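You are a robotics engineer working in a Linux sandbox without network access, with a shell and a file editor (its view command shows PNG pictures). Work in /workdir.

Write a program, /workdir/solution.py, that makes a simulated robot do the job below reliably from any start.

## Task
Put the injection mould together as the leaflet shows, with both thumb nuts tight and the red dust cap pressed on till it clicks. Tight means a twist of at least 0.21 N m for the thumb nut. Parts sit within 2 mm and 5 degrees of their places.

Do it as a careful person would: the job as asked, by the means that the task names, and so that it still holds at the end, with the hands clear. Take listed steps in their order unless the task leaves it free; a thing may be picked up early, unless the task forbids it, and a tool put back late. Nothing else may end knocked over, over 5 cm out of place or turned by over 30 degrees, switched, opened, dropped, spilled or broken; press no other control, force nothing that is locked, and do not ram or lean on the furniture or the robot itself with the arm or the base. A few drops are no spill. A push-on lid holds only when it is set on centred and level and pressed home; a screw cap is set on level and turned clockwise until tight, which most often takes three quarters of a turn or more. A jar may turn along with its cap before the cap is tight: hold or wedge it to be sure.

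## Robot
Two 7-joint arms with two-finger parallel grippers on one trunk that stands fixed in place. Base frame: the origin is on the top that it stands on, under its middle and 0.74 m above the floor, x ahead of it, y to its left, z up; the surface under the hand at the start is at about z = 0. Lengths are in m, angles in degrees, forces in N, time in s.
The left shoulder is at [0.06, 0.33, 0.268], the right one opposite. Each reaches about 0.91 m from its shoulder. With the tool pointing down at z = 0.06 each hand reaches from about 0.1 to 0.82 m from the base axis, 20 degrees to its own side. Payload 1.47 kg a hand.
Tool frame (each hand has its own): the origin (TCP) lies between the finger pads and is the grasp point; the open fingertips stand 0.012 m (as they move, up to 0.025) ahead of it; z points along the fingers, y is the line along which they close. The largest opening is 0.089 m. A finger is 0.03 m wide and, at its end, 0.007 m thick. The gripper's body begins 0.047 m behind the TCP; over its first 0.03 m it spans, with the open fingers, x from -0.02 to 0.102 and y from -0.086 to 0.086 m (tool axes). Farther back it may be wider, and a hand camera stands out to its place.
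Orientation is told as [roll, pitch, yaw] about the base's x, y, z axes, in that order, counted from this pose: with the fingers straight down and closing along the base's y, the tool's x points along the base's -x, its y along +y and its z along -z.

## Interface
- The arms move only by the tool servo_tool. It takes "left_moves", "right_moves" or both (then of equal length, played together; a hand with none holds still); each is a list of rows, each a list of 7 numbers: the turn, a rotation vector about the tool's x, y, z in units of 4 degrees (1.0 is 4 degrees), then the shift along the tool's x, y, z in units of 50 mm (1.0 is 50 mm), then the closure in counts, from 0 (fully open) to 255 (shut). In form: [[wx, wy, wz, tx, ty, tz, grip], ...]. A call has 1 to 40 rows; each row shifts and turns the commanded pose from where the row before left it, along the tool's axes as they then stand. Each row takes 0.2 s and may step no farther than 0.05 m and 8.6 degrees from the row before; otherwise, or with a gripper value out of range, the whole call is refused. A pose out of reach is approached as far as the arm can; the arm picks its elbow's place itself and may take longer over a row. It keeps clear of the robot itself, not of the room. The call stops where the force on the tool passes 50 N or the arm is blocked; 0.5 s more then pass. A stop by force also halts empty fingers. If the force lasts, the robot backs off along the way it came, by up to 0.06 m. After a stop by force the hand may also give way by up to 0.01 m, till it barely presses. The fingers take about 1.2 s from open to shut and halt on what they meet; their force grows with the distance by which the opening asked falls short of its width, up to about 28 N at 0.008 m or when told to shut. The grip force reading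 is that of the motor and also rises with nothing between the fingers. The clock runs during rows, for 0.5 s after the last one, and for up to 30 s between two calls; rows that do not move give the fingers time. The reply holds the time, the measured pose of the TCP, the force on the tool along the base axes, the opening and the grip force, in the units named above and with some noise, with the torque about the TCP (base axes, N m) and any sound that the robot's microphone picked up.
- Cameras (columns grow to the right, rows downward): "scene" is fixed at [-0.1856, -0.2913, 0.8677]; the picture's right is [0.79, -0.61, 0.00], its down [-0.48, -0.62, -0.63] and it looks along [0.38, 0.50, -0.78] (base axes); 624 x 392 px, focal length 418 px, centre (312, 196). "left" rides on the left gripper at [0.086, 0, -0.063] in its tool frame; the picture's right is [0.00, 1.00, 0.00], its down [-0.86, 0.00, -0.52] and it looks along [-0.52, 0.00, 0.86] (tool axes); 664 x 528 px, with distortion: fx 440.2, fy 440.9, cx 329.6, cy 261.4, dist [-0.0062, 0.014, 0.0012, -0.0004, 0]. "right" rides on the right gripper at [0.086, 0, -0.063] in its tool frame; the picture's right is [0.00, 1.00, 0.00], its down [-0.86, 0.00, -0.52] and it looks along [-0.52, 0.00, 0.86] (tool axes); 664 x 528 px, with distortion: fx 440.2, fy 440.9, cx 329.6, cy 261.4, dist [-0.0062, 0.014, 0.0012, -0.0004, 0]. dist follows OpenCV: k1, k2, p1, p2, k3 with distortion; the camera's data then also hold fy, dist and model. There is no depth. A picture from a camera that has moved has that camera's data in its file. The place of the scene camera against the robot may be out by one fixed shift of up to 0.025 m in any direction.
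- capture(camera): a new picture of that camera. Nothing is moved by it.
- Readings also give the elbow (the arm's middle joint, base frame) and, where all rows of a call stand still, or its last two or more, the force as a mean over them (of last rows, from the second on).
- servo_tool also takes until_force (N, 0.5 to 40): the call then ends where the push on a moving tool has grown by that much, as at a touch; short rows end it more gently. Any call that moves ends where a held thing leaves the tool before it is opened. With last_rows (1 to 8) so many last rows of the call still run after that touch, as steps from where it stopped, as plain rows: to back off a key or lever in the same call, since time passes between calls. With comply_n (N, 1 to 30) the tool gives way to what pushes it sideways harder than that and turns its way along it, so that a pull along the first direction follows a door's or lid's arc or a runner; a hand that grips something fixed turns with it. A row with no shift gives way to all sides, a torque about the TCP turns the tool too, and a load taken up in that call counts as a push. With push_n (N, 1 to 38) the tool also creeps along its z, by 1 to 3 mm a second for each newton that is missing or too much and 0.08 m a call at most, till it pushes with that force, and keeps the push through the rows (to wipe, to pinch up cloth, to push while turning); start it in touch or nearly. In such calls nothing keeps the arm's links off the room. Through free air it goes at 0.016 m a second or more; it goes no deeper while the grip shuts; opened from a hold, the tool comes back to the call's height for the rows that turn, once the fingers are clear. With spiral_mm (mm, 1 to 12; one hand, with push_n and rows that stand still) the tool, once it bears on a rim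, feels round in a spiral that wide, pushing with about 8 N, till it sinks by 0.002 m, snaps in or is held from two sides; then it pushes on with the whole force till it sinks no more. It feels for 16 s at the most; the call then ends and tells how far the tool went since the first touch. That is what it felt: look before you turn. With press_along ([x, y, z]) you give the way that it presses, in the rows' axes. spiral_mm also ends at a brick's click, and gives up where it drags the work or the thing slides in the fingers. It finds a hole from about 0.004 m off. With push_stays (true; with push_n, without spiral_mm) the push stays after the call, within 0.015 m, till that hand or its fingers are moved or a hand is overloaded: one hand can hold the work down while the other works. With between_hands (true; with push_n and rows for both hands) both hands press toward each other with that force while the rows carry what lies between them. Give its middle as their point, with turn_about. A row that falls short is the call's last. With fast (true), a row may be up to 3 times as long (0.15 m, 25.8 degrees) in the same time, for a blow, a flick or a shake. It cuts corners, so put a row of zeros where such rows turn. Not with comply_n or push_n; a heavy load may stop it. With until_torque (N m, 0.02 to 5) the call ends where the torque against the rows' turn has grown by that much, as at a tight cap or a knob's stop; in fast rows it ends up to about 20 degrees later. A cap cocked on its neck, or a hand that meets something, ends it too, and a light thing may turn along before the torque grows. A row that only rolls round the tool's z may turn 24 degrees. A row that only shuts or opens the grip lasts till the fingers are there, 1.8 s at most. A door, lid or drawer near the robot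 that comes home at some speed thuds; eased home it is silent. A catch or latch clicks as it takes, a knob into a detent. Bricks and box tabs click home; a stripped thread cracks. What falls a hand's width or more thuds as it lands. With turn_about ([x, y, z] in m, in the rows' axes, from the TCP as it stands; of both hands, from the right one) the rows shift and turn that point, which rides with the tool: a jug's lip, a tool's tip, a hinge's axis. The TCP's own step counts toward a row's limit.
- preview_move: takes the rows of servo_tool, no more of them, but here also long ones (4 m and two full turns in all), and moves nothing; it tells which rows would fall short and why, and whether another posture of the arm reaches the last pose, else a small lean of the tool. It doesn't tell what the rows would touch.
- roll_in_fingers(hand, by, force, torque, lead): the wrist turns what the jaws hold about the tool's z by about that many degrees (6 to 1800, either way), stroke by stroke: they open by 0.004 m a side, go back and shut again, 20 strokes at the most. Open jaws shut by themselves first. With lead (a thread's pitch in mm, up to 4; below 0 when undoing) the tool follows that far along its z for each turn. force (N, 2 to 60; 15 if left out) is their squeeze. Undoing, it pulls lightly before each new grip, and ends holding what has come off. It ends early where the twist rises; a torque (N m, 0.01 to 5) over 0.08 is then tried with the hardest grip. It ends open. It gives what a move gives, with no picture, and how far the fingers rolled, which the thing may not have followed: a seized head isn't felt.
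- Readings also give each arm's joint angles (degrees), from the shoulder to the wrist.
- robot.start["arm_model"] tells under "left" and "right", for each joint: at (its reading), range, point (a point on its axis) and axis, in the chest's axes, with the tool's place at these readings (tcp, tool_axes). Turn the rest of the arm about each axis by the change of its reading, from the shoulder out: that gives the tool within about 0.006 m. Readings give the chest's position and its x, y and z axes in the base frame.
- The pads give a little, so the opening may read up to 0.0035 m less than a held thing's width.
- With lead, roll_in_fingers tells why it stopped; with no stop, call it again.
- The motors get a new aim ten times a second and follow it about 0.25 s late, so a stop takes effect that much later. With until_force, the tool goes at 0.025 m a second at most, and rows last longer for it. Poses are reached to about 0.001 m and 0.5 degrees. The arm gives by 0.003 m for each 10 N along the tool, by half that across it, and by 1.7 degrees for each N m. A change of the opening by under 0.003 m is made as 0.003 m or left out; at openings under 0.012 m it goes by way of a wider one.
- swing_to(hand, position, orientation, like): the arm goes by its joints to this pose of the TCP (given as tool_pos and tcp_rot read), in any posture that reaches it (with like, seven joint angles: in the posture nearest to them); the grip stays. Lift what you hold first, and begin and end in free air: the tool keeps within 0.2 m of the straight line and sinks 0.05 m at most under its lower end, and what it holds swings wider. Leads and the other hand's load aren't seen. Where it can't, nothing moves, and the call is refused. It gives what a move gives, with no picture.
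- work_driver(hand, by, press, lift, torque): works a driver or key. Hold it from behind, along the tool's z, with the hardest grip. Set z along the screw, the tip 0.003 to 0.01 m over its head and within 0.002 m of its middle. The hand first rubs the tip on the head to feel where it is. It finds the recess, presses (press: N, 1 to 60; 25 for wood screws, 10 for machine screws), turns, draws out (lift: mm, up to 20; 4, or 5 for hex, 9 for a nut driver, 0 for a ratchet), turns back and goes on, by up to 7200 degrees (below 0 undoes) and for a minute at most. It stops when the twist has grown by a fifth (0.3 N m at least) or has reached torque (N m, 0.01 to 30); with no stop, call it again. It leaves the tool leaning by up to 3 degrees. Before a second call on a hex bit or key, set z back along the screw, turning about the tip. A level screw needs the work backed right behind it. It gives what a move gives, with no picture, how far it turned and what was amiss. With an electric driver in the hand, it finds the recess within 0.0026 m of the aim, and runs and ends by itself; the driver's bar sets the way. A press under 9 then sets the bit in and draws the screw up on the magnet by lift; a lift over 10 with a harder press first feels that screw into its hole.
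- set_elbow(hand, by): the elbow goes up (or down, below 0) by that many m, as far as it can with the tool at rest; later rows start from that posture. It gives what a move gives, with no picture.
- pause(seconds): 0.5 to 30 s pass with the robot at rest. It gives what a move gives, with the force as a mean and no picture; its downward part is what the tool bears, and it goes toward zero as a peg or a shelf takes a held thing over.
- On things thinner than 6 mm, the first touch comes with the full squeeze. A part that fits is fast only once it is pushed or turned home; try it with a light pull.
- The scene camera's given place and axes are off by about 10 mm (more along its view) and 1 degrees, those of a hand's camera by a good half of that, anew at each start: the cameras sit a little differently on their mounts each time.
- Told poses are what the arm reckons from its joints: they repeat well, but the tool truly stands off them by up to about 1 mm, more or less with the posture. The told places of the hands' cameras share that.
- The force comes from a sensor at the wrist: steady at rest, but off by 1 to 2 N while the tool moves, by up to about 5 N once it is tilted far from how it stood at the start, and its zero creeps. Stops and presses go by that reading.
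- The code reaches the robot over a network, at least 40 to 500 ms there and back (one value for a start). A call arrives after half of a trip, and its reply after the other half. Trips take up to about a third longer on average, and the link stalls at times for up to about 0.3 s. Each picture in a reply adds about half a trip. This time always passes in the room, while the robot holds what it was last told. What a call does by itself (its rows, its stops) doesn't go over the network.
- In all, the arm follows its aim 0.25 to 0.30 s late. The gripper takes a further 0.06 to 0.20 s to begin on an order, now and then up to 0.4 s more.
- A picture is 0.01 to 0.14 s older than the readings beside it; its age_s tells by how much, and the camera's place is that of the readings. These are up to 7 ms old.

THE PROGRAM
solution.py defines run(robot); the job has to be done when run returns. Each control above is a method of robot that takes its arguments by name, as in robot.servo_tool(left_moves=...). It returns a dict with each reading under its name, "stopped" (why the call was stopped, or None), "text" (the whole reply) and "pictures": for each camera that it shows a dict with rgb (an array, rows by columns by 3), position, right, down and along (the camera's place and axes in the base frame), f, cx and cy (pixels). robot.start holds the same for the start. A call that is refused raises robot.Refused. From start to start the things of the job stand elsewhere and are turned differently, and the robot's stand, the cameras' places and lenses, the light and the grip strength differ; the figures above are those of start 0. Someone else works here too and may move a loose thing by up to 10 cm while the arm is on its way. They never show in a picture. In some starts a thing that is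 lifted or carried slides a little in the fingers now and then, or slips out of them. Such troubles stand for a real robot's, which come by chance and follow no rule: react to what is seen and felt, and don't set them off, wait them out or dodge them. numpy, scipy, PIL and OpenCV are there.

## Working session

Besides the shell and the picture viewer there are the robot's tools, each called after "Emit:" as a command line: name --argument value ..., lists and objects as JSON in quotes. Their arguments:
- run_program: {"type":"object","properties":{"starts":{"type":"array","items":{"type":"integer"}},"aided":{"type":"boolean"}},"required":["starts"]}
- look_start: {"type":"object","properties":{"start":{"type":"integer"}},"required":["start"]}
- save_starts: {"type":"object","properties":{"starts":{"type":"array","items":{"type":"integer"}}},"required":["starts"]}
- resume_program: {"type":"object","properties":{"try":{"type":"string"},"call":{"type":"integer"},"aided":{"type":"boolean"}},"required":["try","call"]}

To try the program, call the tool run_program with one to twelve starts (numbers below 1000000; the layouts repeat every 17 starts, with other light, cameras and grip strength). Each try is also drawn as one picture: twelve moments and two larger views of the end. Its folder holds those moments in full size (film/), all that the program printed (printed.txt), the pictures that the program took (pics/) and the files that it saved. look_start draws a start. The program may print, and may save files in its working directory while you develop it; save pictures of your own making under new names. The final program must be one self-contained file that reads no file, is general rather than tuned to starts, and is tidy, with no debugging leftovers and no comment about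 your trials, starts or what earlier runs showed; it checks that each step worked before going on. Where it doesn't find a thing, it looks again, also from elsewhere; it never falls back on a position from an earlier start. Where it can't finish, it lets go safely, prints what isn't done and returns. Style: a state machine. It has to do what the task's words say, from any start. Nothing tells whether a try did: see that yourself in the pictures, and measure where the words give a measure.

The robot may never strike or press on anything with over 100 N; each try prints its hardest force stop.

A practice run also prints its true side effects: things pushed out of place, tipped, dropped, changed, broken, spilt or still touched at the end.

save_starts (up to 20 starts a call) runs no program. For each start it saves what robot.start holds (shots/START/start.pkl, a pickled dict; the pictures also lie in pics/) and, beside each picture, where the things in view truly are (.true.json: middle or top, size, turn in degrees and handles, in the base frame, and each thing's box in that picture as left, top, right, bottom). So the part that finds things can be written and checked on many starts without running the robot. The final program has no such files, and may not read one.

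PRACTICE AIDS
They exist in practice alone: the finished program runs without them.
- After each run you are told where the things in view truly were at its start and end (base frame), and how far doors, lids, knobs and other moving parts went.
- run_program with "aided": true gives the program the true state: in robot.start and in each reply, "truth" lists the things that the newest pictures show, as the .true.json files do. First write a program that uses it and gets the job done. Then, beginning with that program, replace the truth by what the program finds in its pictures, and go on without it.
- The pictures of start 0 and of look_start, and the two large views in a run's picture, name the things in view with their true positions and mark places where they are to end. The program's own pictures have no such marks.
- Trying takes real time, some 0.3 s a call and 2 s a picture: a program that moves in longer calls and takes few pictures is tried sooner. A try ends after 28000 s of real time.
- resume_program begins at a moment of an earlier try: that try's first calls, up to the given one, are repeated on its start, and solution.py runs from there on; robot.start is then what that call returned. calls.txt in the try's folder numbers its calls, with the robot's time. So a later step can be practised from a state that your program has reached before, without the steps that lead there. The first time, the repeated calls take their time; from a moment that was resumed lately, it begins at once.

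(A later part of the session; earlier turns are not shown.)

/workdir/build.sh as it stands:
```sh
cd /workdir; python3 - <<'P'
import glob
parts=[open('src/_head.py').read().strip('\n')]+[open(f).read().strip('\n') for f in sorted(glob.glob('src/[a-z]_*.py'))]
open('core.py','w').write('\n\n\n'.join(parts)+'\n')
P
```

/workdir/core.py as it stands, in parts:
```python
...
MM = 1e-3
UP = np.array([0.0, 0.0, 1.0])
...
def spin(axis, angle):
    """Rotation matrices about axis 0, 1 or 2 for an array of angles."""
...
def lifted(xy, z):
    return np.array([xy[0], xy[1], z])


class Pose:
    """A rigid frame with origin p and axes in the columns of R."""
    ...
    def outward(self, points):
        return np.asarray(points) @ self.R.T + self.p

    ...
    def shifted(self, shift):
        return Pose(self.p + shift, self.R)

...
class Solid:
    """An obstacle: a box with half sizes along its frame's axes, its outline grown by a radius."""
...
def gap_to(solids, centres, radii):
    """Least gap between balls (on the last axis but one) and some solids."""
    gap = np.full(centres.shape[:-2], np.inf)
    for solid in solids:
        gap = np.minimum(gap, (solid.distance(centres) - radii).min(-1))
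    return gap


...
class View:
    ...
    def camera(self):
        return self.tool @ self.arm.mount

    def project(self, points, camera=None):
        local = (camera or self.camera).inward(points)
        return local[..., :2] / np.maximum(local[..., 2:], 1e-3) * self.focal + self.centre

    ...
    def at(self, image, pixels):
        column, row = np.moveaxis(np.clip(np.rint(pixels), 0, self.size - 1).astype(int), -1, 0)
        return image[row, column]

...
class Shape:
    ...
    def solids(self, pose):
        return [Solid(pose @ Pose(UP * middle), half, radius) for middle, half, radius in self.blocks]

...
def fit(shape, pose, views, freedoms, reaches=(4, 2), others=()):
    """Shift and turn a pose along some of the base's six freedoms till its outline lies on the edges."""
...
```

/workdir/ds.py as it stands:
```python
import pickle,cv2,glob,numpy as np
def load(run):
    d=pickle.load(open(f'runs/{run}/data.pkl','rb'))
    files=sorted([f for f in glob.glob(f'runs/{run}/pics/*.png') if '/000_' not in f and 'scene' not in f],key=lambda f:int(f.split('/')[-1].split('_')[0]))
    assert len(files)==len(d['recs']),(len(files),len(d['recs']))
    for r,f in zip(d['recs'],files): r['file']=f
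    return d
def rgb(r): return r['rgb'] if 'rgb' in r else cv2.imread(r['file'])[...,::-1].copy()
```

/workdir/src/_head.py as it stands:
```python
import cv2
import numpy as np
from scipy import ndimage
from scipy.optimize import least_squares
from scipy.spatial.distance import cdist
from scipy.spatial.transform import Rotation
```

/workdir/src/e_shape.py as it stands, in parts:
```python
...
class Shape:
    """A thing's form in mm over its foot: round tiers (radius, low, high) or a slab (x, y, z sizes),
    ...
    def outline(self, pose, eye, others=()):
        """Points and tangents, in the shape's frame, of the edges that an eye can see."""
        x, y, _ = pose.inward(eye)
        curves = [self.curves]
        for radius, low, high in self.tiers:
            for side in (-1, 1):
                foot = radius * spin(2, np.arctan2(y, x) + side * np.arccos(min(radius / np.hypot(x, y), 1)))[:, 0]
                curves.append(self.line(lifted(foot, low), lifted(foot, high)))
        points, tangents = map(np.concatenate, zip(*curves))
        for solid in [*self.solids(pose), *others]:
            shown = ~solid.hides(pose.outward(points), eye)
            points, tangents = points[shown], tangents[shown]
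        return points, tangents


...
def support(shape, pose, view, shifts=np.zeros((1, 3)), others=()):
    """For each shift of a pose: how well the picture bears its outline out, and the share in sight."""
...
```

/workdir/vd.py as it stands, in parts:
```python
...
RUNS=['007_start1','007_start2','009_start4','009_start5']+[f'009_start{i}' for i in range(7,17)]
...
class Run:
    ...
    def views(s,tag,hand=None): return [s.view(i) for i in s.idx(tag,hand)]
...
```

View /workdir/tmp/m.png

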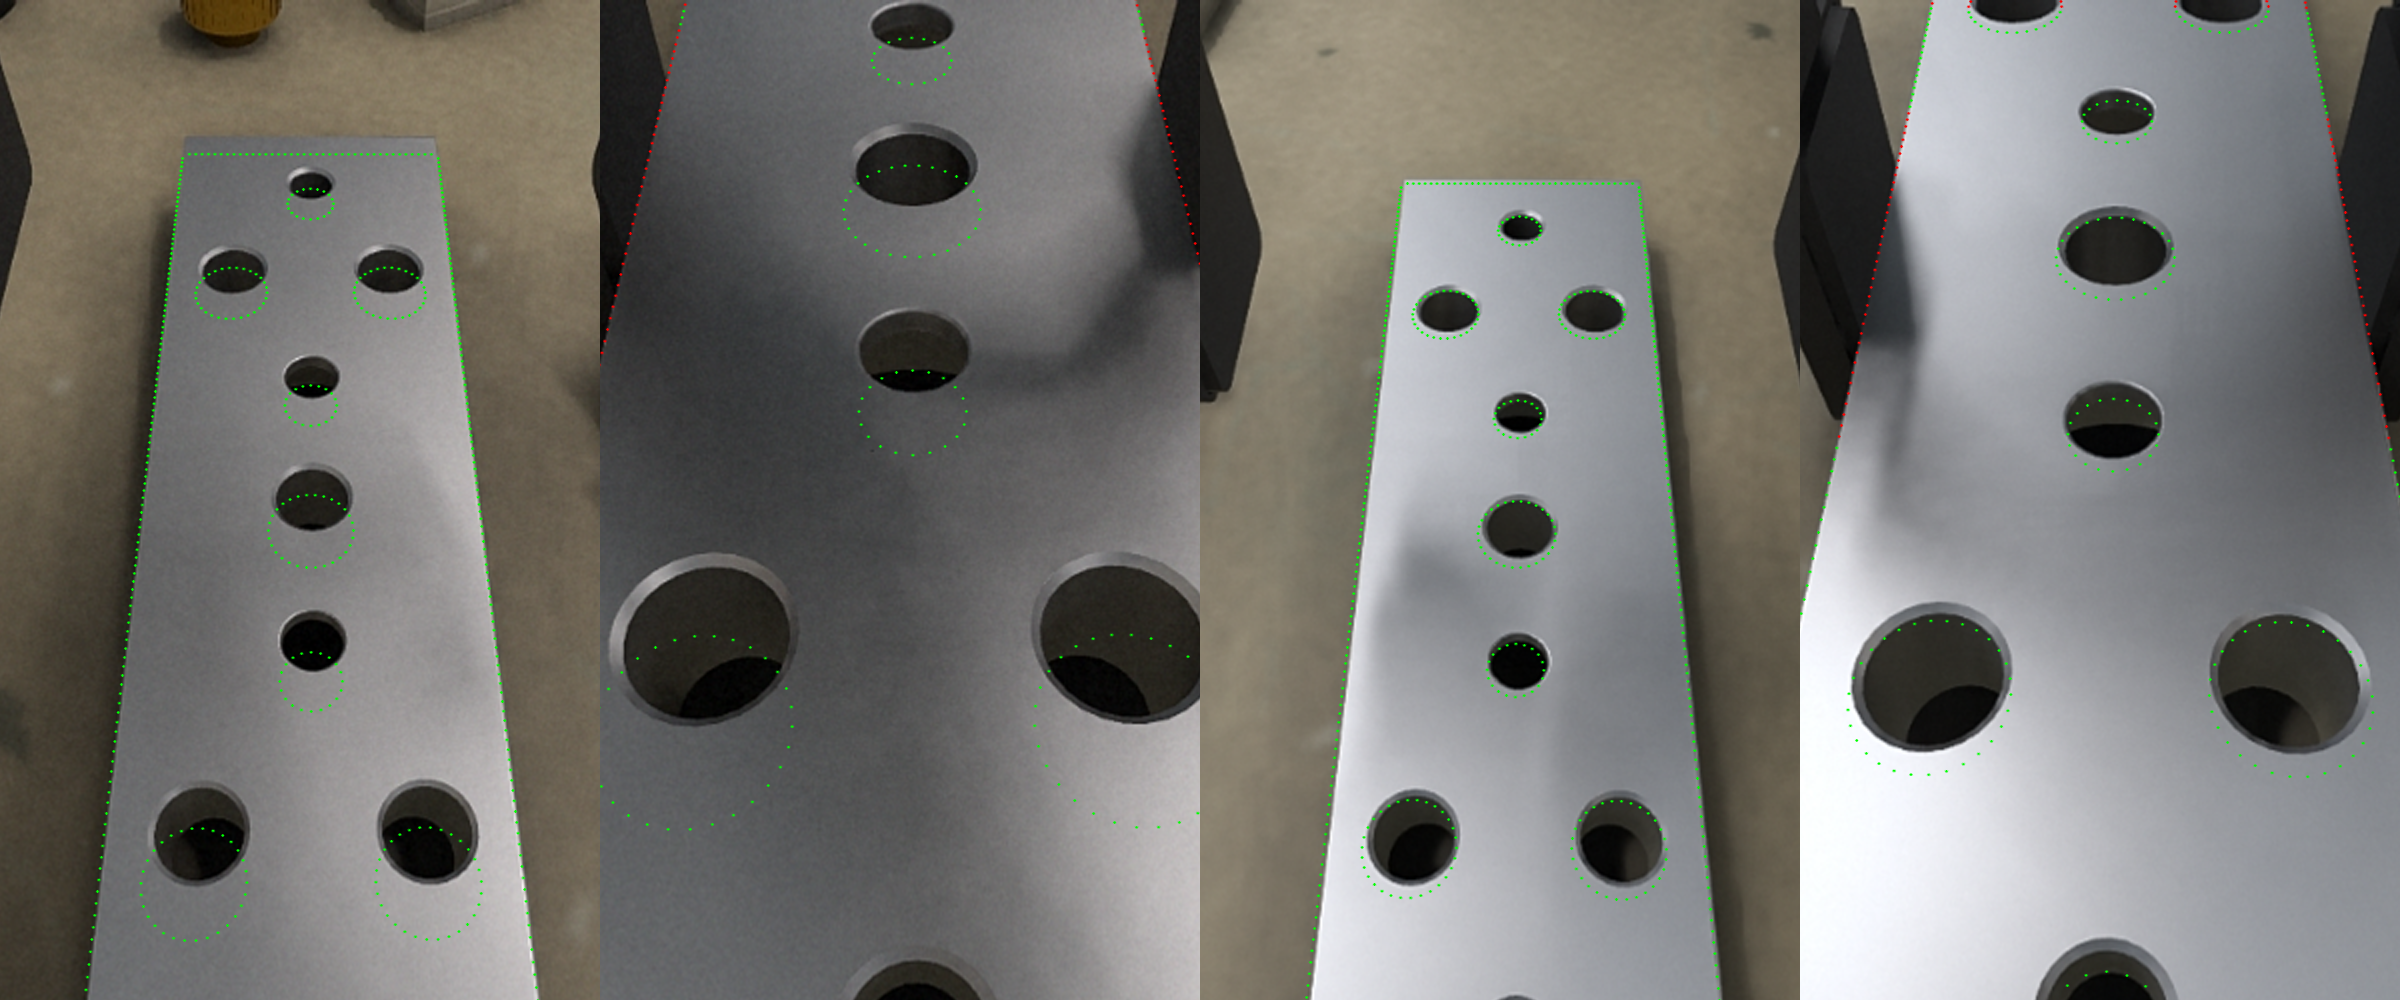

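```bash
cd /workdir && cat > shp.py <<'E'
from vd import *
def holes(z,*rows): return [(a*x,b*y,z-d,r-d) for x,y,r,c in rows for a in {1,-1 if x else 1} for b in {1,-1 if y else 1} for d in {0,c}]
SH={'core insert':Shape([(17,.8,18),(12.4,18,31)],rims=[(0,0,32,11.4),(0,0,32,5.1),(0,0,0,4.2)],spacing=1.5),
'core pin':Shape([(3.95,1,43)],rims=[(0,0,44,2.9),(0,0,0,2.9)],spacing=1),
'guide pillar':Shape([(6,1.8,40.2)],rims=[(0,0,42,4.2),(0,0,0,4.2)],spacing=1),
'thumb nut':Shape([(8,0,8),(14.1,9,17.3)],rims=[(0,0,18,13.6),(0,0,18,4.2),(0,0,0,4.2)],spacing=1.5),
'sprue bush':Shape([(5.9,1.5,19.5),(10.9,19.6,39)],rims=[(0,0,40,9.9)],spacing=1.5),
'locating ring':Shape([(18.9,0,9.9)],rims=[(0,0,10,12),(0,0,0,12)],spacing=1.5),
'dust cap':Shape([(13.9,0,11.5)],rims=[(0,0,12.5,13),(0,0,0,11.5)],spacing=1.5)}
SL={'cavity plate':Shape(slab=(58,200,20),rims=holes(20,(0,0,7,.8),(0,27,4.8,.6),(16,56,7,.8),(0,83,5.2,.8)),spacing=2),
'base':Shape(slab=(72,200,30),rims=holes(30,(0,27,18.2,1),(16,56,7.2,1)),spacing=3),
'pin block':Shape(slab=(44,140,16),spacing=2),'pillar block':Shape(slab=(44,179,16),rims=holes(16,(0,22.5,6.8,0),(0,67.5,6.8,0)),spacing=2)}
def square(reach,step):
    s=np.arange(-reach,reach+1e-9,step);return np.stack([*np.meshgrid(s,s),np.zeros((len(s),)*2)],-1).reshape(-1,3)
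def tpose(t): return Pose(lifted(t['centre'],t['foot_top_z'][0]),spin(2,np.radians(t['yaw']+90)))
def target(v):
    name=v.rec['tag'].split(' ',1)[1];ts=[t for t in v.rec['truth'] if t['name']==name]
    if not ts: return name,None,None
    t=min(ts,key=lambda t:np.hypot(*(np.array(t['centre'])-v.tool.p)[:2]))
    return name,t,tpose(t)
E
cat > t21.py <<'E'
from shp import *
C={};S={}
for n in RUNS:
    R=Run(n)
    for h in('left','right'):
        V=R.views('survey',h);tab=np.median([np.median(v.tone[:350].reshape(-1,3),0) for v in V],0)
        for v in V+R.views('hover',h)[::2]:
            L=np.median(v.tone[:350,:,0])
            for t in v.rec['truth']+[dict(name='base',centre=R.base,foot_top_z=[0,.03],yaw=90)]:
                sh=SH.get(t['name']) or SL.get(t['name'])
                if sh is None or (t['foot_top_z'][0]>.006): continue
                p=tpose(t);s,seen=support(sh,p,v,square(.001,.001))
                if seen[4]<.95 or np.linalg.norm(v.camera.p-p.p)>.55: continue
                S.setdefault((t['name'],v.rec['tag'][:3]),[]).append(s.max())
                r={'core insert':9,'core pin':1,'guide pillar':2,'thumb nut':9,'sprue bush':6,'locating ring':15.5,'dust cap':7}.get(t['name'],18)*MM
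                P=p.outward(spin(2,np.arange(8)*np.pi/4)[...,0]*r+UP*sh.height);c=np.median(v.at(v.tone,v.project(P)),0)-tab
                C.setdefault(t['name'],[]).append(c)
for k,c in C.items():
    c=np.array(c);print(f'{k:14s}',len(c),*[nm+str(np.percentile(c[:,j],[1,5,50,95,99])) for j,nm in enumerate(('L',' c1',' c2'))])
for k,s in sorted(S.items()): print(k,len(s),np.percentile(s,[1,5,25,50,95]))
E
sed -i 's/        for solid in \[\*self.solids(pose), \*others\]:/        for solid in [*(self.solids(pose) if len(self.tiers) else ()), *others]:/' src/e_shape.py; sh build.sh; python3 t21.py
```

```text
pillar block   35 L[0.14 0.23 0.32 0.45 0.47]  c1[-0.12 -0.12 -0.12 -0.1  -0.1 ]  c2[-0.02 -0.02 -0.02 -0.01 -0.01]
guide pillar   236 L[-0.27 -0.17  0.06  0.68  0.73]  c1[-0.32 -0.31 -0.24 -0.18 -0.1 ]  c2[-0.06 -0.05 -0.05 -0.03 -0.03]
core insert    112 L[-0.7  -0.65 -0.45  0.41  0.61]  c1[-0.1   0.23  0.54  0.61  0.63]  c2[-0.08 -0.07 -0.06 -0.01  0.03]
cavity plate   49 L[-0.2  -0.14  0.08  0.23  0.29]  c1[-0.27 -0.27 -0.26 -0.24 -0.23]  c2[-0.06 -0.06 -0.05 -0.04 -0.04]
thumb nut      124 L[-0.83 -0.75 -0.49  0.39  0.6 ]  c1[-0.08  0.46  0.87  0.94  0.96]  c2[0.03 0.15 0.28 0.3  0.31]
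base           58 L[-0.53 -0.45 -0.08  0.18  0.23]  c1[-0.3  -0.29 -0.27 -0.25 -0.24]  c2[-0.07 -0.06 -0.06 -0.05 -0.05]
core pin       137 L[-1.28 -1.22 -0.82 -0.19  0.03]  c1[-0.42 -0.42 -0.35 -0.19 -0.12]  c2[-0.09 -0.08 -0.06 -0.03 -0.  ]
sprue bush     55 L[-0.77 -0.65 -0.39  0.09  0.12]  c1[0.65 0.78 0.88 0.98 1.  ]  c2[0.19 0.23 0.28 0.31 0.32]
locating ring  66 L[-1.31 -1.12 -0.94 -0.2  -0.08]  c1[-0.42 -0.41 -0.36 -0.32 -0.23]  c2[-0.09 -0.08 -0.07 -0.05 -0.05]
dust cap       67 L[-0.63 -0.61 -0.39 -0.09 -0.02]  c1[0.47 0.52 0.84 1.   1.02]  c2[-0.62 -0.6  -0.55 -0.39 -0.37]
pin block      35 L[0.15 0.2  0.32 0.4  0.43]  c1[-0.12 -0.12 -0.11 -0.1  -0.1 ]  c2[-0.03 -0.03 -0.02 -0.02 -0.01]
('base', 'hov') 2 [0.74 0.74 0.75 0.76 0.78]
('base', 'sur') 56 [0.68 0.84 0.9  0.92 0.95]
('cavity plate', 'sur') 49 [0.69 0.85 0.95 0.96 0.98]
('core insert', 'hov') 20 [0.76 0.76 0.78 0.83 0.92]
('core insert', 'sur') 92 [0.57 0.66 0.73 0.8  0.88]
('core pin', 'hov') 28 [0.55 0.57 0.62 0.65 0.73]
('core pin', 'sur') 109 [0.38 0.47 0.54 0.61 0.73]
('dust cap', 'hov') 22 [0.9  0.9  0.94 0.96 0.97]
('dust cap', 'sur') 45 [0.91 0.91 0.93 0.94 0.97]
('guide pillar', 'hov') 56 [0.54 0.55 0.63 0.71 0.82]
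('guide pillar', 'sur') 180 [0.12 0.52 0.61 0.66 0.79]
('locating ring', 'hov') 14 [0.89 0.89 0.92 0.95 0.96]
('locating ring', 'sur') 52 [0.78 0.89 0.94 0.95 0.98]
('pillar block', 'hov') 1 [0.96 0.96 0.96 0.96 0.96]
('pillar block', 'sur') 34 [0.88 0.95 0.97 0.97 0.98]
('pin block', 'hov') 13 [0.89 0.93 0.96 0.97 0.98]
('pin block', 'sur') 22 [0.9  0.91 0.92 0.96 0.98]
('sprue bush', 'hov') 8 [0.73 0.77 0.91 0.94 0.96]
('sprue bush', 'sur') 47 [0.65 0.74 0.8  0.84 0.96]
('thumb nut', 'hov') 26 [0.57 0.77 0.9  0.93 0.96]
('thumb nut', 'sur') 98 [0.6  0.81 0.86 0.9  0.98]
```

```bash
cd /workdir && cat > src/f_search.py <<'E'
CELL = 2.5 * MM
GROUND = np.stack(np.meshgrid(np.arange(-0.1, 0.75, CELL), np.arange(-0.8, 0.9, CELL), [0.0], indexing="ij"), -1)[:, :, 0]

# Ranges of lightness, warmth and greenness against the bench top's.
COLOURS = {
    "bench": [(-1.0, 0.5), (-0.07, 0.1), (-0.05, 0.05)],
    "steel": [(-0.8, 1.2), (-0.5, -0.14), (-0.15, 0.05)],
    "white": [(-0.1, 0.8), (-0.19, -0.07), (-0.06, 0.03)],
    "black": [(-2.5, -0.15), (-0.6, -0.15), (-0.15, 0.05)],
    "copper": [(-2.0, 1.0), (0.15, 0.85), (-0.17, 0.06)],
    "brass": [(-2.0, 1.0), (0.25, 1.4), (0.08, 0.5)],
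    "red": [(-2.0, 1.0), (0.2, 1.4), (-0.9, -0.2)],
}


def square(reach, step):
    """Level shifts on a square grid."""
    line = np.arange(-round(reach / step), round(reach / step) + 1) * step
    return np.stack(np.meshgrid(line, line, [0.0], indexing="ij"), -1)[:, :, 0]


def colour_votes(views, colour, points):
    """How many views show a colour at each of some points, and how many see the point."""
    low, high = np.array(COLOURS[colour], np.float32).T
    shown, seen = np.zeros((2, *points.shape[:-1]), np.float32)
    for view in views:
        match = cv2.inRange(cv2.blur(view.tone, (3, 3)) - view.arm.bench_tone, low, high) > 0
        pixels = view.project(points)
        sees = view.sees(points, pixels) & (np.linalg.norm(points - view.camera.p, axis=-1) < 0.6)
        shown += sees & view.at(match, pixels)
        seen += sees
    return shown, seen


def likely_poses(shape, rest, views, ground):
    """Poses, best first, at which a thing resting in some way would cover a patch of its colour."""
    is_round = len(shape.tiers) > 0
    is_lying = abs(rest.R[2, 2]) < 0.9
    level = rest.outward(UP * shape.height / 2)[2] if is_lying else rest.outward([0 * UP, UP * shape.height])[:, 2].max()
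    shown, seen = colour_votes(views, shape.colour, ground + UP * level)
    share = shown / (seen + 0.3)
    headings = np.radians(np.arange(0, 360, 15) if is_lying else [0] if is_round else np.arange(0, 180, 4))
    stencil = square(np.linalg.norm(shape.curves[0], axis=1).max() + 0.012, CELL) + UP * (level - 2 * MM)
    scores = []
    for heading in headings:
        gap = gap_to(shape.solids(Pose(R=spin(2, heading)) @ rest), stencil[..., None, :], 0.0)
        inside, around = gap <= 0, (gap > 2 * MM) & (gap < 10 * MM)
        scores.append(cv2.filter2D(share, -1, inside / inside.sum() - 0.6 * around / around.sum()))
    score, turn = np.max(scores, 0), np.argmax(scores, 0)
    peaks = np.argwhere((score == ndimage.maximum_filter(score, 9)) & (score > 0.15))
    return [(Pose(ground[i, j], spin(2, headings[turn[i, j]])) @ rest,score[i,j])
            for i, j in sorted(peaks, key=lambda peak: -score[tuple(peak)])]


def settle(shape, pose, views, others=(), reach=6 * MM):
    """The best fitting pose near a guess, and how well the views that see it bear it out."""
    views = [view for view in views if support(shape, pose, view, others=others)[1][0] > 0.5]
    views = sorted(views, key=lambda view: np.linalg.norm(view.camera.p - pose.p))[:4]
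    if not views:
        return pose, 0.0
    shifts = square(reach, 1 * MM).reshape(-1, 3)
    total = sum(np.prod(support(shape, pose, view, shifts, others), 0) for view in views)
    turns = len(shape.tiers) == 0 or abs(pose.R[2, 2]) < 0.9
    pose = fit(shape, pose.shifted(shifts[total.argmax()]), views, (0, 1, 5) if turns else (0, 1),
               (8, 4, 2) if turns else (3, 2), others)
    agreement, seen = np.array([support(shape, pose, view, others=others) for view in views])[..., 0].T
    return pose, (agreement * seen).sum() / (seen.sum() + 0.1)
E
sh build.sh; cat >> shp.py <<'E'
for k,c in {'core insert':'copper','core pin':'black','guide pillar':'steel','thumb nut':'brass','sprue bush':'brass','locating ring':'black','dust cap':'red','cavity plate':'steel','base':'steel','pin block':'white','pillar block':'white'}.items(): (SH.get(k) or SL.get(k)).colour=c
def tones(R):
    V=R.views('survey')
    for h,a in R.arms.items(): a.bench_tone=np.median([np.median(v.tone[:350].reshape(-1,3),0) for v in V if v.arm is a],0)
    return V
E
cat > t22.py <<'E'
from shp import *
import sys
for n in RUNS[int(sys.argv[1])::2]:
    R=Run(n);V=tones(R);known=[]
    for v in V:
        for t in v.rec['truth']:
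            if not any(k['name']==t['name'] and np.linalg.norm(np.array(k['centre'])-t['centre'])<.003 for k in known): known.append(t)
    known.append(dict(name='base',centre=R.base,foot_top_z=[0,.03],yaw=90))
    oth=[];line=[];t0=time.time()
    for name,sh in [*SL.items(),*SH.items()]:
        rest=Pose(UP*(.005 if name=='core pin' else 0));c=likely_poses(sh,rest,V,GROUND)
        ts=[tpose(t) for t in known if t['name']==name];res=[]
        c=[(p,s) for p,s in c if 0<p.p[0]<.6 and abs(p.p[1]-R.base[1])<.5]
        for rank,(p,s) in enumerate(c[:8 if name in SL else 25]):
            q,sc=settle(sh,p,V,oth if name in SH else ());e=min(np.linalg.norm((q.p-t.p)[:2]) for t in ts);res.append((sc,s,e,rank,q))
        good=[r for r in res if r[2]<.004];bad=[r for r in res if r[2]>=.004]
        nf=sum(any(np.linalg.norm((r[4].p-t.p)[:2])<.004 for r in good) for t in ts)
        line.append(f"{name.split()[-1]}{'' if nf==len(ts) else ' MISS'} "+(f"{min(r[0] for r in good):.2f}/{min(r[1] for r in good):.2f}#{max(r[3] for r in good)} e{max(r[2] for r in good)*1e3:.1f}" if good else '')+(' [%.2f/%.2f]'%max(r[:2] for r in bad) if bad else ''))
        if name in SL and good: oth+=sh.solids(max(good,key=lambda r:r[0])[4])
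    print(n[4:],f'{time.time()-t0:.0f}s',' | '.join(line),flush=True)
E
(python3 t22.py 0 > tmp/o0.txt 2>&1 & python3 t22.py 1 > tmp/o1.txt 2>&1; wait); cat tmp/o0.txt tmp/o1.txt
```

```text
start1 11s plate MISS 0.93/0.86#0 e0.5 [0.19/0.58] | base 0.89/0.81#0 e0.8 [0.18/0.64] | block 0.94/0.82#0 e1.2 [0.84/0.78] | block 0.95/0.85#0 e0.7 [0.46/0.65] | insert MISS 0.71/0.70#1 e1.0 [0.19/0.26] | pin MISS 0.72/0.59#5 e0.7 [0.20/0.53] | pillar MISS 0.63/0.58#21 e1.1 [0.39/0.60] | nut MISS 0.83/0.80#1 e1.5 [0.34/0.23] | bush MISS 0.84/0.76#0 e1.1 [0.29/0.22] | ring MISS 0.91/0.62#0 e0.2 [0.31/0.43] | cap MISS 0.93/0.86#0 e1.3 [0.47/0.39]
start4 10s plate MISS 0.91/0.87#0 e1.3 [0.19/0.56] | base 0.87/0.80#0 e0.8 [0.17/0.65] | block 0.92/0.79#0 e0.9 [0.85/0.79] | block 0.95/0.85#0 e0.8 [0.58/0.62] | insert MISS 0.72/0.72#1 e1.7 [0.14/0.17] | pin MISS 0.63/0.61#0 e0.6 [0.21/0.51] | pillar MISS 0.63/0.62#9 e0.9 [0.39/0.59] | nut MISS 0.86/0.65#1 e0.8 [0.35/0.26] | bush MISS 0.73/0.66#0 e1.4 [0.29/0.19] | ring MISS 0.89/0.58#0 e0.4 [0.29/0.33] | cap MISS 0.91/0.80#0 e0.6 [0.43/0.43]
start7 11s plate MISS 0.91/0.88#0 e0.5 [0.32/0.51] | base 0.87/0.80#0 e0.3 [0.21/0.49] | block 0.93/0.82#0 e1.1 [0.83/0.80] | block 0.95/0.86#0 e0.6 [0.48/0.65] | insert MISS 0.70/0.73#1 e1.0 [0.12/0.22] | pin MISS 0.68/0.57#16 e1.2 [0.21/0.63] | pillar MISS 0.63/0.61#10 e0.8 [0.44/0.59] | nut MISS 0.84/0.55#2 e0.5 [0.22/0.26] | bush MISS 0.84/0.76#0 e0.3 [0.30/0.36] | ring MISS 0.91/0.58#1 e0.4 [0.35/0.36] | cap MISS 0.90/0.82#0 e0.5 [0.28/0.18]
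start9 11s plate MISS 0.94/0.87#0 e0.2 [0.20/0.55] | base 0.86/0.81#0 e0.3 [0.17/0.65] | block 0.89/0.80#0 e0.6 [0.77/0.78] | block 0.87/0.86#0 e0.7 [0.56/0.63] | insert MISS 0.67/0.71#1 e1.2 [0.15/0.15] | pin MISS 0.68/0.49#18 e0.6 [0.29/0.47] | pillar MISS 0.52/0.59#9 e1.6 [0.36/0.56] | nut MISS 0.84/0.82#1 e1.2 [0.25/0.28] | bush MISS 0.77/0.73#0 e1.3 [0.31/0.38] | ring MISS 0.86/0.57#1 e2.6 [0.74/0.25] | cap MISS 0.89/0.82#0 e1.0 [0.27/0.18]
start11 10s plate MISS 0.89/0.87#0 e0.5 [0.18/0.55] | base 0.84/0.80#0 e0.6 [0.21/0.65] | block 0.85/0.76#2 e1.2 [0.85/0.79] | block 0.95/0.85#0 e0.4 [0.50/0.61] | insert MISS 0.73/0.73#1 e0.9 [0.15/0.15] | pin MISS 0.71/0.59#7 e1.5 [0.44/0.46] | pillar MISS 0.56/0.62#5 e0.9 [0.29/0.59] | nut MISS 0.70/0.81#0 e3.2 [0.79/0.68] | bush MISS 0.69/0.76#0 e2.1 [0.32/0.28] | ring MISS 0.88/0.63#0 e1.3 [0.65/0.17] | cap MISS 0.90/0.86#0 e0.7 [0.21/0.18]
start13 11s plate MISS 0.92/0.87#0 e0.9 [0.18/0.57] | base 0.89/0.82#0 e0.6 [0.18/0.65] | block 0.88/0.80#0 e0.5 [0.82/0.80] | block 0.93/0.87#0 e0.4 [0.50/0.63] | insert MISS 0.69/0.72#1 e1.8 [0.18/0.16] | pin MISS 0.76/0.56#13 e0.7 [0.23/0.53] | pillar MISS 0.58/0.64#5 e2.1 [0.46/0.59] | nut MISS 0.85/0.55#2 e1.6 [0.29/0.62] | bush MISS 0.87/0.74#0 e0.8 [0.30/0.26] | ring MISS 0.88/0.59#0 e0.7 [0.34/0.41] | cap MISS 0.94/0.85#0 e1.6 [0.25/0.22]
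start15 10s plate MISS 0.93/0.87#0 e1.0 [0.21/0.43] | base 0.88/0.79#0 e1.1 [0.19/0.64] | block 0.93/0.77#0 e0.6 [0.73/0.77] | block 0.82/0.84#0 e1.1 [0.54/0.62] | insert MISS 0.66/0.73#1 e1.4 [0.12/0.19] | pin MISS 0.65/0.65#5 e0.9 [0.28/0.59] | pillar MISS  [0.46/0.70] | nut MISS 0.85/0.79#1 e0.8 [0.21/0.31] | bush MISS 0.81/0.73#0 e0.9 [0.24/0.33] | ring MISS 0.92/0.50#1 e0.8 [0.65/0.16] | cap MISS 0.90/0.82#0 e1.0 [0.26/0.19]
start2 10s plate MISS 0.89/0.88#0 e0.8 [0.24/0.51] | base 0.89/0.79#0 e0.5 [0.18/0.65] | block 0.94/0.83#0 e0.2 [0.83/0.78] | block 0.95/0.84#0 e0.2 [0.59/0.66] | insert MISS 0.73/0.69#1 e1.1 [0.19/0.22] | pin MISS 0.73/0.53#21 e0.8 [0.19/0.71] | pillar MISS 0.66/0.61#15 e0.5 [0.41/0.59] | nut MISS 0.83/0.82#1 e0.6 [0.36/0.25] | bush MISS 0.86/0.77#0 e0.5 [0.34/0.25] | ring MISS 0.93/0.63#0 e0.4 [0.22/0.39] | cap MISS 0.89/0.80#0 e0.8 [0.47/0.42]
start5 10s plate MISS 0.94/0.89#0 e0.8 [0.21/0.57] | base 0.88/0.81#0 e0.8 [0.20/0.66] | block 0.89/0.80#0 e0.2 [0.83/0.79] | block 0.95/0.86#0 e1.1 [0.55/0.65] | insert MISS 0.77/0.64#1 e1.2 [0.20/0.25] | pin MISS 0.78/0.70#2 e1.1 [0.24/0.50] | pillar MISS 0.68/0.58#22 e1.5 [0.42/0.58] | nut MISS 0.84/0.82#1 e0.8 [0.33/0.61] | bush MISS 0.85/0.78#0 e0.6 [0.30/0.30] | ring MISS 0.93/0.63#0 e1.3 [0.34/0.18] | cap MISS 0.90/0.85#0 e0.5 [0.18/0.25]
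start8 9s plate MISS 0.85/0.86#0 e0.5 [0.21/0.55] | base 0.88/0.81#0 e0.1 [0.18/0.64] | block 0.91/0.77#2 e0.2 [0.81/0.78] | block 0.93/0.86#0 e0.6 [0.53/0.61] | insert MISS 0.73/0.72#1 e1.0 [0.12/0.19] | pin MISS 0.60/0.59#9 e0.3 [0.23/0.58] | pillar MISS 0.57/0.60#20 e0.9 [0.36/0.61] | nut MISS 0.88/0.78#1 e0.5 [0.24/0.28] | bush MISS 0.81/0.75#0 e0.3 [0.33/0.35] | ring MISS 0.91/0.59#0 e0.2 [0.86/0.19] | cap MISS 0.87/0.78#0 e0.8
start10 10s plate MISS 0.94/0.86#0 e0.2 [0.24/0.49] | base 0.88/0.82#0 e0.5 [0.18/0.66] | block 0.94/0.81#0 e0.7 [0.82/0.79] | block 0.93/0.86#0 e0.9 [0.54/0.65] | insert MISS 0.71/0.44#1 e1.3 [0.15/0.17] | pin MISS -0.04/0.53#20 e3.6 [0.23/0.67] | pillar MISS 0.61/0.57#18 e0.8 [0.43/0.58] | nut MISS 0.86/0.79#1 e0.5 [0.28/0.62] | bush MISS 0.84/0.71#0 e0.2 [0.24/0.34] | ring MISS 0.92/0.64#0 e0.3 [0.92/0.37] | cap MISS 0.93/0.84#0 e0.2 [0.26/0.20]
start12 11s plate MISS 0.92/0.89#0 e0.4 [0.26/0.45] | base 0.88/0.82#0 e0.4 [0.18/0.66] | block 0.90/0.81#0 e0.9 [0.83/0.81] | block 0.94/0.87#0 e0.3 [0.43/0.64] | insert MISS 0.72/0.76#1 e0.5 [0.13/0.17] | pin MISS 0.68/0.57#12 e1.1 [0.24/0.56] | pillar MISS 0.58/0.57#24 e0.4 [0.40/0.58] | nut MISS 0.85/0.62#1 e1.2 [0.29/0.25] | bush MISS 0.78/0.78#0 e0.1 [0.27/0.47] | ring MISS 0.93/0.61#0 e0.7 [0.29/0.27] | cap MISS 0.92/0.83#0 e0.8 [0.30/0.20]
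start14 10s plate MISS 0.92/0.87#0 e0.1 [0.19/0.54] | base 0.87/0.77#0 e0.8 [0.19/0.64] | block 0.70/0.53#3 e0.3 [0.81/0.80] | block 0.93/0.87#0 e0.7 [0.29/0.53] | insert MISS 0.78/0.72#1 e0.6 [0.17/0.36] | pin MISS 0.68/0.57#15 e1.7 [0.31/0.54] | pillar MISS 0.55/0.60#14 e1.1 [0.29/0.59] | nut MISS 0.87/0.81#1 e0.3 [0.25/0.32] | bush MISS 0.80/0.75#0 e1.0 [0.24/0.19] | ring MISS 0.91/0.61#0 e0.2 [0.51/0.19] | cap MISS 0.90/0.80#0 e0.5 [0.08/0.17]
start16 11s plate MISS 0.94/0.87#0 e0.5 [0.20/0.56] | base 0.86/0.82#0 e0.8 [0.20/0.67] | block 0.90/0.79#2 e0.5 [0.82/0.80] | block 0.92/0.87#0 e1.1 [0.53/0.64] | insert MISS 0.68/0.76#1 e0.7 [0.17/0.18] | pin MISS 0.67/0.49#24 e0.7 [0.20/0.58] | pillar MISS 0.50/0.59#16 e2.0 [0.44/0.58] | nut MISS 0.87/0.65#1 e1.5 [0.25/0.26] | bush MISS 0.75/0.70#0 e1.7 [0.32/0.30] | ring MISS 0.91/0.67#0 e1.0 [0.96/0.34] | cap MISS 0.92/0.82#0 e0.4 [0.30/0.25]
```

```bash
cd /workdir && cat > t22.py <<'E'
from shp import *
import sys
FEET=[Solid(Pose([.06,s*.33,.005]),[0,0,.005],.063) for s in(1,-1)]+[Solid(Pose([.06,s*.33,.1]),[0,0,.1],.046) for s in(1,-1)]+[Solid(Pose([0,0,.05]),[0,0,.05],.052)]
for n in RUNS[int(sys.argv[1])::2]:
    R=Run(n);V=tones(R);known=[]
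    for v in V:
        for t in v.rec['truth']:
            if t['foot_top_z'][0]<.006 and not any(k['name']==t['name'] and np.linalg.norm(np.array(k['centre'])-t['centre'])<.003 for k in known): known.append(t)
    known.append(dict(name='base',centre=R.base,foot_top_z=[0,.03],yaw=90))
    oth=list(FEET);line=[];t0=time.time()
    for name in('base','cavity plate','pillar block','pin block','dust cap','core insert','sprue bush','thumb nut','locating ring','core pin','guide pillar'):
        sh=SH.get(name) or SL[name]
        rest=Pose(UP*(.005 if name=='core pin' else 0));c=likely_poses(sh,rest,V,GROUND)
        ts=[tpose(t) for t in known if t['name']==name];res=[]
        c=[(p,s) for p,s in c if 0<p.p[0]<.6 and abs(p.p[1]-R.base[1])<.5 and gap_to(oth,p.outward([UP*(.03 if name=='core pin' else .008)]),0)>.003]
        for rank,(p,s) in enumerate(c[:4 if name in SL else 60]):
            q,sc=settle(sh,p,V,oth);e=min(np.linalg.norm((q.p-t.p)[:2]) for t in ts);res.append((sc,s,e,rank,q))
        good=[r for r in res if r[2]<.004];bad=[r for r in res if r[2]>=.008]
        nf=sum(any(np.linalg.norm((r[4].p-t.p)[:2])<.004 for r in good) for t in ts)
        line.append(f"{name.split()[-1]}{'' if nf==len(ts) else ' MISS'+str([(t.p[:2]*1e3).round() for t in ts if not any(np.linalg.norm((r[4].p-t.p)[:2])<.004 for r in good)])} "+(f"{min(r[0] for r in good):.2f}/{min(r[1] for r in good):.2f}#{max(r[3] for r in good)}" if good else '')+(' [%.2f/%.2f]'%max(r[:2] for r in bad)+(str((max(bad,key=lambda r:r[0])[4].p[:2]*1e3).round()) if max(r[0] for r in bad)>.42 and name in SH else '') if bad else ''))
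        for r in good: oth+=sh.solids(r[4])
    print(n[4:],f'{time.time()-t0:.0f}s',' | '.join(line),flush=True)
E
(python3 t22.py 0 > tmp/o0.txt 2>&1 & python3 t22.py 1 > tmp/o1.txt 2>&1; wait); cat tmp/o0.txt tmp/o1.txt
```

```text
start1 24s base 0.89/0.81#0 [0.18/0.64] | plate 0.93/0.86#0 [0.18/0.47] | block 0.95/0.85#0 [0.46/0.65] | block 0.94/0.82#0 [0.34/0.52] | cap 0.93/0.86#0 [0.47/0.39][569. 178.] | insert 0.71/0.70#1 [0.19/0.26] | bush 0.84/0.76#0 [0.29/0.22] | nut 0.83/0.80#1 [0.34/0.23] | ring 0.91/0.62#0 [0.31/0.43] | pin 0.72/0.59#5 [0.42/0.34] | pillar 0.60/0.51#20 [0.27/0.76]
start4 25s base 0.87/0.80#0 [0.17/0.65] | plate 0.91/0.87#0 [0.15/0.47] | block 0.95/0.85#0 [0.58/0.62] | block 0.92/0.79#0 [0.43/0.54] | cap 0.91/0.80#0 [0.43/0.43][598. 257.] | insert 0.72/0.72#1 [0.14/0.17] | bush 0.73/0.66#0 [0.29/0.19] | nut 0.86/0.65#1 [0.35/0.26] | ring 0.89/0.58#0 [0.29/0.33] | pin 0.63/0.48#25 [0.24/0.35] | pillar 0.63/0.56#13 [0.26/0.72]
start7 28s base 0.87/0.80#0 [0.16/0.49] | plate 0.91/0.88#0 [0.32/0.51] | block 0.95/0.86#0 [0.48/0.65] | block 0.93/0.82#0 [0.46/0.54] | cap 0.90/0.82#0 [0.28/0.18] | insert 0.70/0.73#1 [0.12/0.22] | bush 0.84/0.76#0 [0.30/0.36] | nut 0.84/0.55#1 [0.22/0.26] | ring 0.91/0.58#1 [0.24/0.24] | pin 0.68/0.57#16 [0.53/0.33][320.  49.] | pillar 0.62/0.53#23 [0.30/0.54]
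start9 33s base 0.86/0.81#0 [0.17/0.65] | plate 0.94/0.87#0 [0.12/0.44] | block 0.87/0.86#0 [0.56/0.63] | block 0.89/0.80#0 [0.36/0.55] | cap 0.89/0.82#0 [0.27/0.18] | insert 0.67/0.71#1 [0.15/0.15] | bush 0.77/0.73#0 [0.31/0.38] | nut MISS[array([ 285., -353.])] 0.84/0.82#1 [0.25/0.28] | ring 0.86/0.57#1 [0.28/0.38] | pin 0.68/0.49#18 [0.51/0.42][ 320. -100.] | pillar 0.52/0.53#14 [0.28/0.55]
start11 25s base 0.84/0.80#0 [0.21/0.65] | plate 0.89/0.87#0 [0.09/0.45] | block 0.95/0.85#0 [0.50/0.61] | block 0.85/0.76#0 [0.41/0.56] | cap 0.90/0.86#0 [0.21/0.18] | insert 0.73/0.73#1 [0.15/0.15] | bush 0.69/0.76#0 [0.32/0.28] | nut MISS[array([  38., -208.])] 0.76/0.81#0 [0.29/0.34] | ring 0.88/0.63#0 [0.09/0.48] | pin 0.71/0.59#6 [0.44/0.46][230. 153.] | pillar 0.56/0.62#4 [0.26/0.68]
start13 29s base 0.89/0.82#0 [0.18/0.65] | plate 0.92/0.87#0 [0.13/0.50] | block 0.93/0.87#0 [0.50/0.63] | block 0.88/0.80#0 [0.45/0.55] | cap 0.94/0.85#0 [0.25/0.22] | insert 0.69/0.72#1 [0.18/0.16] | bush 0.87/0.74#0 [0.30/0.26] | nut 0.85/0.55#1 [0.23/0.27] | ring 0.88/0.59#0 [0.34/0.41] | pin 0.72/0.40#44 [0.45/0.40][313.  67.] | pillar 0.58/0.64#5 [0.32/0.33]
start15 27s base 0.88/0.79#0 [0.19/0.64] | plate 0.93/0.87#0 [0.21/0.43] | block 0.82/0.84#0 [0.54/0.62] | block 0.93/0.77#0 [0.40/0.54] | cap 0.90/0.82#0 [0.26/0.19] | insert 0.66/0.73#1 [0.12/0.19] | bush 0.81/0.73#0 [0.24/0.33] | nut 0.85/0.79#1 [0.21/0.31] | ring 0.92/0.50#1 [0.29/0.39] | pin 0.65/0.65#5 [0.50/0.43][ 321. -158.] | pillar MISS[array([102., 145.])] 0.42/0.48#32 [0.30/0.73]
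start2 24s base 0.89/0.79#0 [0.18/0.65] | plate 0.89/0.88#0 [0.24/0.51] | block 0.95/0.84#0 [0.59/0.66] | block 0.94/0.83#0 [0.45/0.54] | cap 0.89/0.80#0 [0.47/0.42][586. 187.] | insert 0.73/0.69#1 [0.19/0.22] | bush 0.86/0.77#0 [0.34/0.25] | nut 0.83/0.82#1 [0.36/0.25] | ring 0.93/0.63#0 [0.11/0.29] | pin 0.73/0.53#21 [0.48/0.34][320. 243.] | pillar 0.63/0.56#21 [0.35/0.20]
start5 26s base 0.88/0.81#0 [0.20/0.66] | plate 0.94/0.89#0 [0.11/0.47] | block 0.95/0.86#0 [0.55/0.65] | block 0.89/0.80#0 [0.40/0.58] | cap 0.90/0.85#0 [0.18/0.25] | insert 0.77/0.64#1 [0.20/0.25] | bush 0.85/0.78#0 [0.30/0.30] | nut 0.84/0.82#1 [0.24/0.29] | ring 0.93/0.63#0 [0.29/0.25] | pin 0.78/0.70#2 [0.47/0.43][313.  77.] | pillar 0.68/0.58#15 [0.37/0.56]
start8 30s base 0.88/0.81#0 [0.18/0.64] | plate 0.85/0.86#0 [0.11/0.46] | block 0.93/0.86#0 [0.53/0.61] | block 0.91/0.77#0 [0.33/0.53] | cap 0.87/0.78#0 | insert 0.73/0.72#1 [0.12/0.19] | bush 0.81/0.75#0 [0.33/0.35] | nut 0.88/0.78#1 [0.24/0.28] | ring 0.91/0.59#0 [0.31/0.28] | pin 0.60/0.59#9 [0.45/0.40][312.  25.] | pillar 0.57/0.60#14 [0.30/0.54]
start10 33s base 0.88/0.82#0 [0.18/0.66] | plate 0.94/0.86#0 [0.24/0.49] | block 0.93/0.86#0 [0.54/0.65] | block 0.94/0.81#0 [0.39/0.55] | cap 0.93/0.84#0 [0.26/0.20] | insert 0.71/0.44#1 [0.15/0.17] | bush 0.84/0.71#0 [0.24/0.34] | nut 0.86/0.79#1 [0.27/0.20] | ring 0.92/0.64#0 [0.31/0.37] | pin 0.71/0.69#3 [0.47/0.38][313.  47.] | pillar 0.51/0.53#20 [0.25/0.59]
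start12 33s base 0.88/0.82#0 [0.18/0.66] | plate 0.92/0.89#0 [0.23/0.49] | block 0.94/0.87#0 [0.43/0.64] | block 0.90/0.81#0 [0.43/0.57] | cap 0.92/0.83#0 [0.30/0.20] | insert 0.72/0.76#1 [0.13/0.17] | bush 0.78/0.78#0 [0.27/0.47] | nut 0.85/0.62#1 [0.29/0.25] | ring 0.93/0.61#0 [0.29/0.27] | pin 0.68/0.57#12 [0.48/0.41][320. -65.] | pillar 0.58/0.57#11 [0.20/0.53]
start14 27s base 0.87/0.77#0 [0.19/0.64] | plate 0.92/0.87#0 [0.11/0.41] | block 0.93/0.87#0 [0.29/0.53] | block 0.70/0.53#1 [0.36/0.55] | cap 0.90/0.80#0 [0.08/0.17] | insert 0.78/0.72#1 [0.17/0.36] | bush 0.80/0.75#0 [0.24/0.19] | nut 0.87/0.81#1 [0.25/0.32] | ring 0.91/0.61#0 [0.42/0.32][ 231. -126.] | pin 0.68/0.57#15 [0.40/0.47] | pillar 0.55/0.58#13 [0.45/0.50][  41. -409.]
start16 30s base 0.86/0.82#0 [0.20/0.67] | plate 0.94/0.87#0 [0.12/0.48] | block 0.92/0.87#0 [0.53/0.64] | block 0.90/0.79#0 [0.43/0.57] | cap 0.92/0.82#0 [0.30/0.25] | insert 0.68/0.76#1 [0.17/0.18] | bush 0.75/0.70#0 [0.32/0.30] | nut 0.87/0.65#1 [0.25/0.26] | ring 0.91/0.67#0 [0.30/0.36] | pin 0.67/0.49#24 [0.46/0.43][313.  17.] | pillar 0.50/0.50#28 [0.27/0.64]
```

```bash
cd /workdir && for s in 9 11 16; do echo "#### $s"; grep -n -B5 -A4 "LOST" runs/009_start$s/log.txt | cut -c1-200; done; grep -h "MOVED\|NOT IN VIEW" runs/009_*/log.txt | cut -c1-120; ls runs/009_start9
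```

```text
#### 9
92- gripped [-0.1 -0.1 21. ] tilt 0 open 27.2
93- lifted  [ 0.8  0.6 20.7] tilt 0 open 27.2
94-!! swing right [ 52.1 -15.2  -0.  146.5  -0.   48.7 -37.9] [-52.5  -1.    1.1   0.9   0.1  -0.1 139.8] stopped (right hand): the held thing left the tool; the commanded pose is now the measured one
95-!! carry stopped (right hand): the held thing left the tool; the commanded pose is now the measured one
96- over    [ 51.2 121.6 136.7] tilt 90 open 0.0
97:!! LOST : [[1.0, 0.0, 0.0], [0.0, 1.0, 0.0], [0.0, 0.0, 1.0]]
98-!! MOVED thumb nut [-112.   78.    4.] -22.0 90 [-0.005, 0.031]
99-!! LYING {'name': 'thumb nut', 'centre': [0.285, -0.353, 0.013], 'size': [0.028, 0.028, 0.018], 'yaw': 27.0, 'tilt': 90, 'foot_top_z': [-0.005, 0.031], 'bad': []}
100-== 408 thumb nut right (75, 0) 0.24 [ 388. -496.    0.] gap 102
101- gripped [-0.5  0.8 20.7] tilt 0 open 27.6
#### 11
92- gripped [ 4.4 -0.3 22.2] tilt 0 open 26.0
93- lifted  [ 4.5 -0.2 22.6] tilt 0 open 26.0
94-!! swing left [-62.7 -10.5  -4.9 138.5   9.3  52.3  44.7] [ -4.8  17.4 -15.4 -14.9   6.6  -8.4  65.8] stopped (left hand): the held thing left the tool; the commanded pose is now the measured one
95-!! carry stopped (left hand): the held thing left the tool; the commanded pose is now the measured one
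96- over    [ 41.  -15.2 143.2] tilt 0 open 0.0
97:!! LOST : [[1.0, 0.0, 0.0], [0.0, 1.0, 0.0], [0.0, 0.0, 1.0]]
98-!! MOVED thumb nut [44. 26.  0.] 16.0 0 [0.0, 0.018]
99-== 408 thumb nut left (45, 0) 0.25 [  82. -182.    0.] gap 50
100- gripped [ 0.9  0.  20. ] tilt 0 open 26.0
101- lifted  [ 0.3  0.1 19.4] tilt 0 open 26.0
--
108- placed [ 0. -0.  0.] 0 
109-== 440 thumb nut right (105, 0) 0.25 [ 358. -307.    0.] gap 15
110- gripped [ 1.  -0.3 21. ] tilt 0 open 26.8
111-!! lift stopped in row 4 (right hand): the held thing left the tool; the commanded pose is now the measured one
112- lifted  [  1.3   1.7 105.1] tilt 0 open 0.0
113:!! LOST : [[1.0, 0.0, 0.0], [0.0, 1.0, 0.0], [0.0, 0.0, 1.0]]
114-!! MOVED thumb nut [1. 2. 0.] -11.0 0 [0.0, 0.018]
115-== 459 thumb nut right (90, 0) 0.25 [ 359. -305.    0.] gap 19
116- gripped [ 0.3  0.3 20.9] tilt 0 open 27.2
117- lifted  [-0.9  0.6 21.2] tilt 0 open 27.2
#### 16
120- placed [0.  1.  0.5] 0 
121-== 481 locating ring right (0, 31) 1.62 [ 176. -322.    0.] gap 9
122- gripped [ 7.4 -0.1 27. ] tilt 1 open 37.2
123-!! lift stopped in row 3 (right hand): the held thing left the tool; the commanded pose is now the measured one
124- lifted  [26.3  7.1 69.9] tilt 0 open 0.0
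125:!! LOST : [[1.0, 0.0, 0.0], [0.0, 1.0, 0.0], [0.0, 0.0, 1.0]]
126-!! MOVED locating ring [-7. -7.  0.] 1.0 0 [0.0, 0.01]
127-== 497 locating ring right (0, 31) 1.80 [ 169. -329.    0.] gap 9
128- gripped [ 7.8 -0.2 26.2] tilt 0 open 38.0
129- lifted  [ 7.3  0.1 26. ] tilt 0 open 38.0
!! MOVED core insert [-36.  86.   0.] -5.0 0 [0.0, 0.032]
!! MOVED thumb nut [44. 26.  0.] 16.0 0 [0.0, 0.018]
!! MOVED thumb nut [1. 2. 0.] -11.0 0 [0.0, 0.018]
!! MOVED thumb nut [28. 84.  0.] 0.0 0 [0.0, 0.018]
!! MOVED thumb nut [-80. -58.   0.] 16.0 0 [0.0, 0.018]
!! MOVED thumb nut [-99.  -3.   0.] -14.0 0 [0.0, 0.018]
!! MOVED core insert [ 35. -36.   0.] 8.0 0 [0.0, 0.032]
!! MOVED locating ring [-7. -7.  0.] 1.0 0 [0.0, 0.01]
!! MOVED core insert [-45.  72.   0.] -1.0 0 [0.0, 0.032]
!! MOVED thumb nut [-112.   78.    4.] -22.0 90 [-0.005, 0.031]
!! MOVED dust cap [-99. -53.   0.] 30.0 0 [0.0, 0.013]
calls.txt
data.pkl
film
film.png
log.txt
pics
printed.txt
solution.py
```

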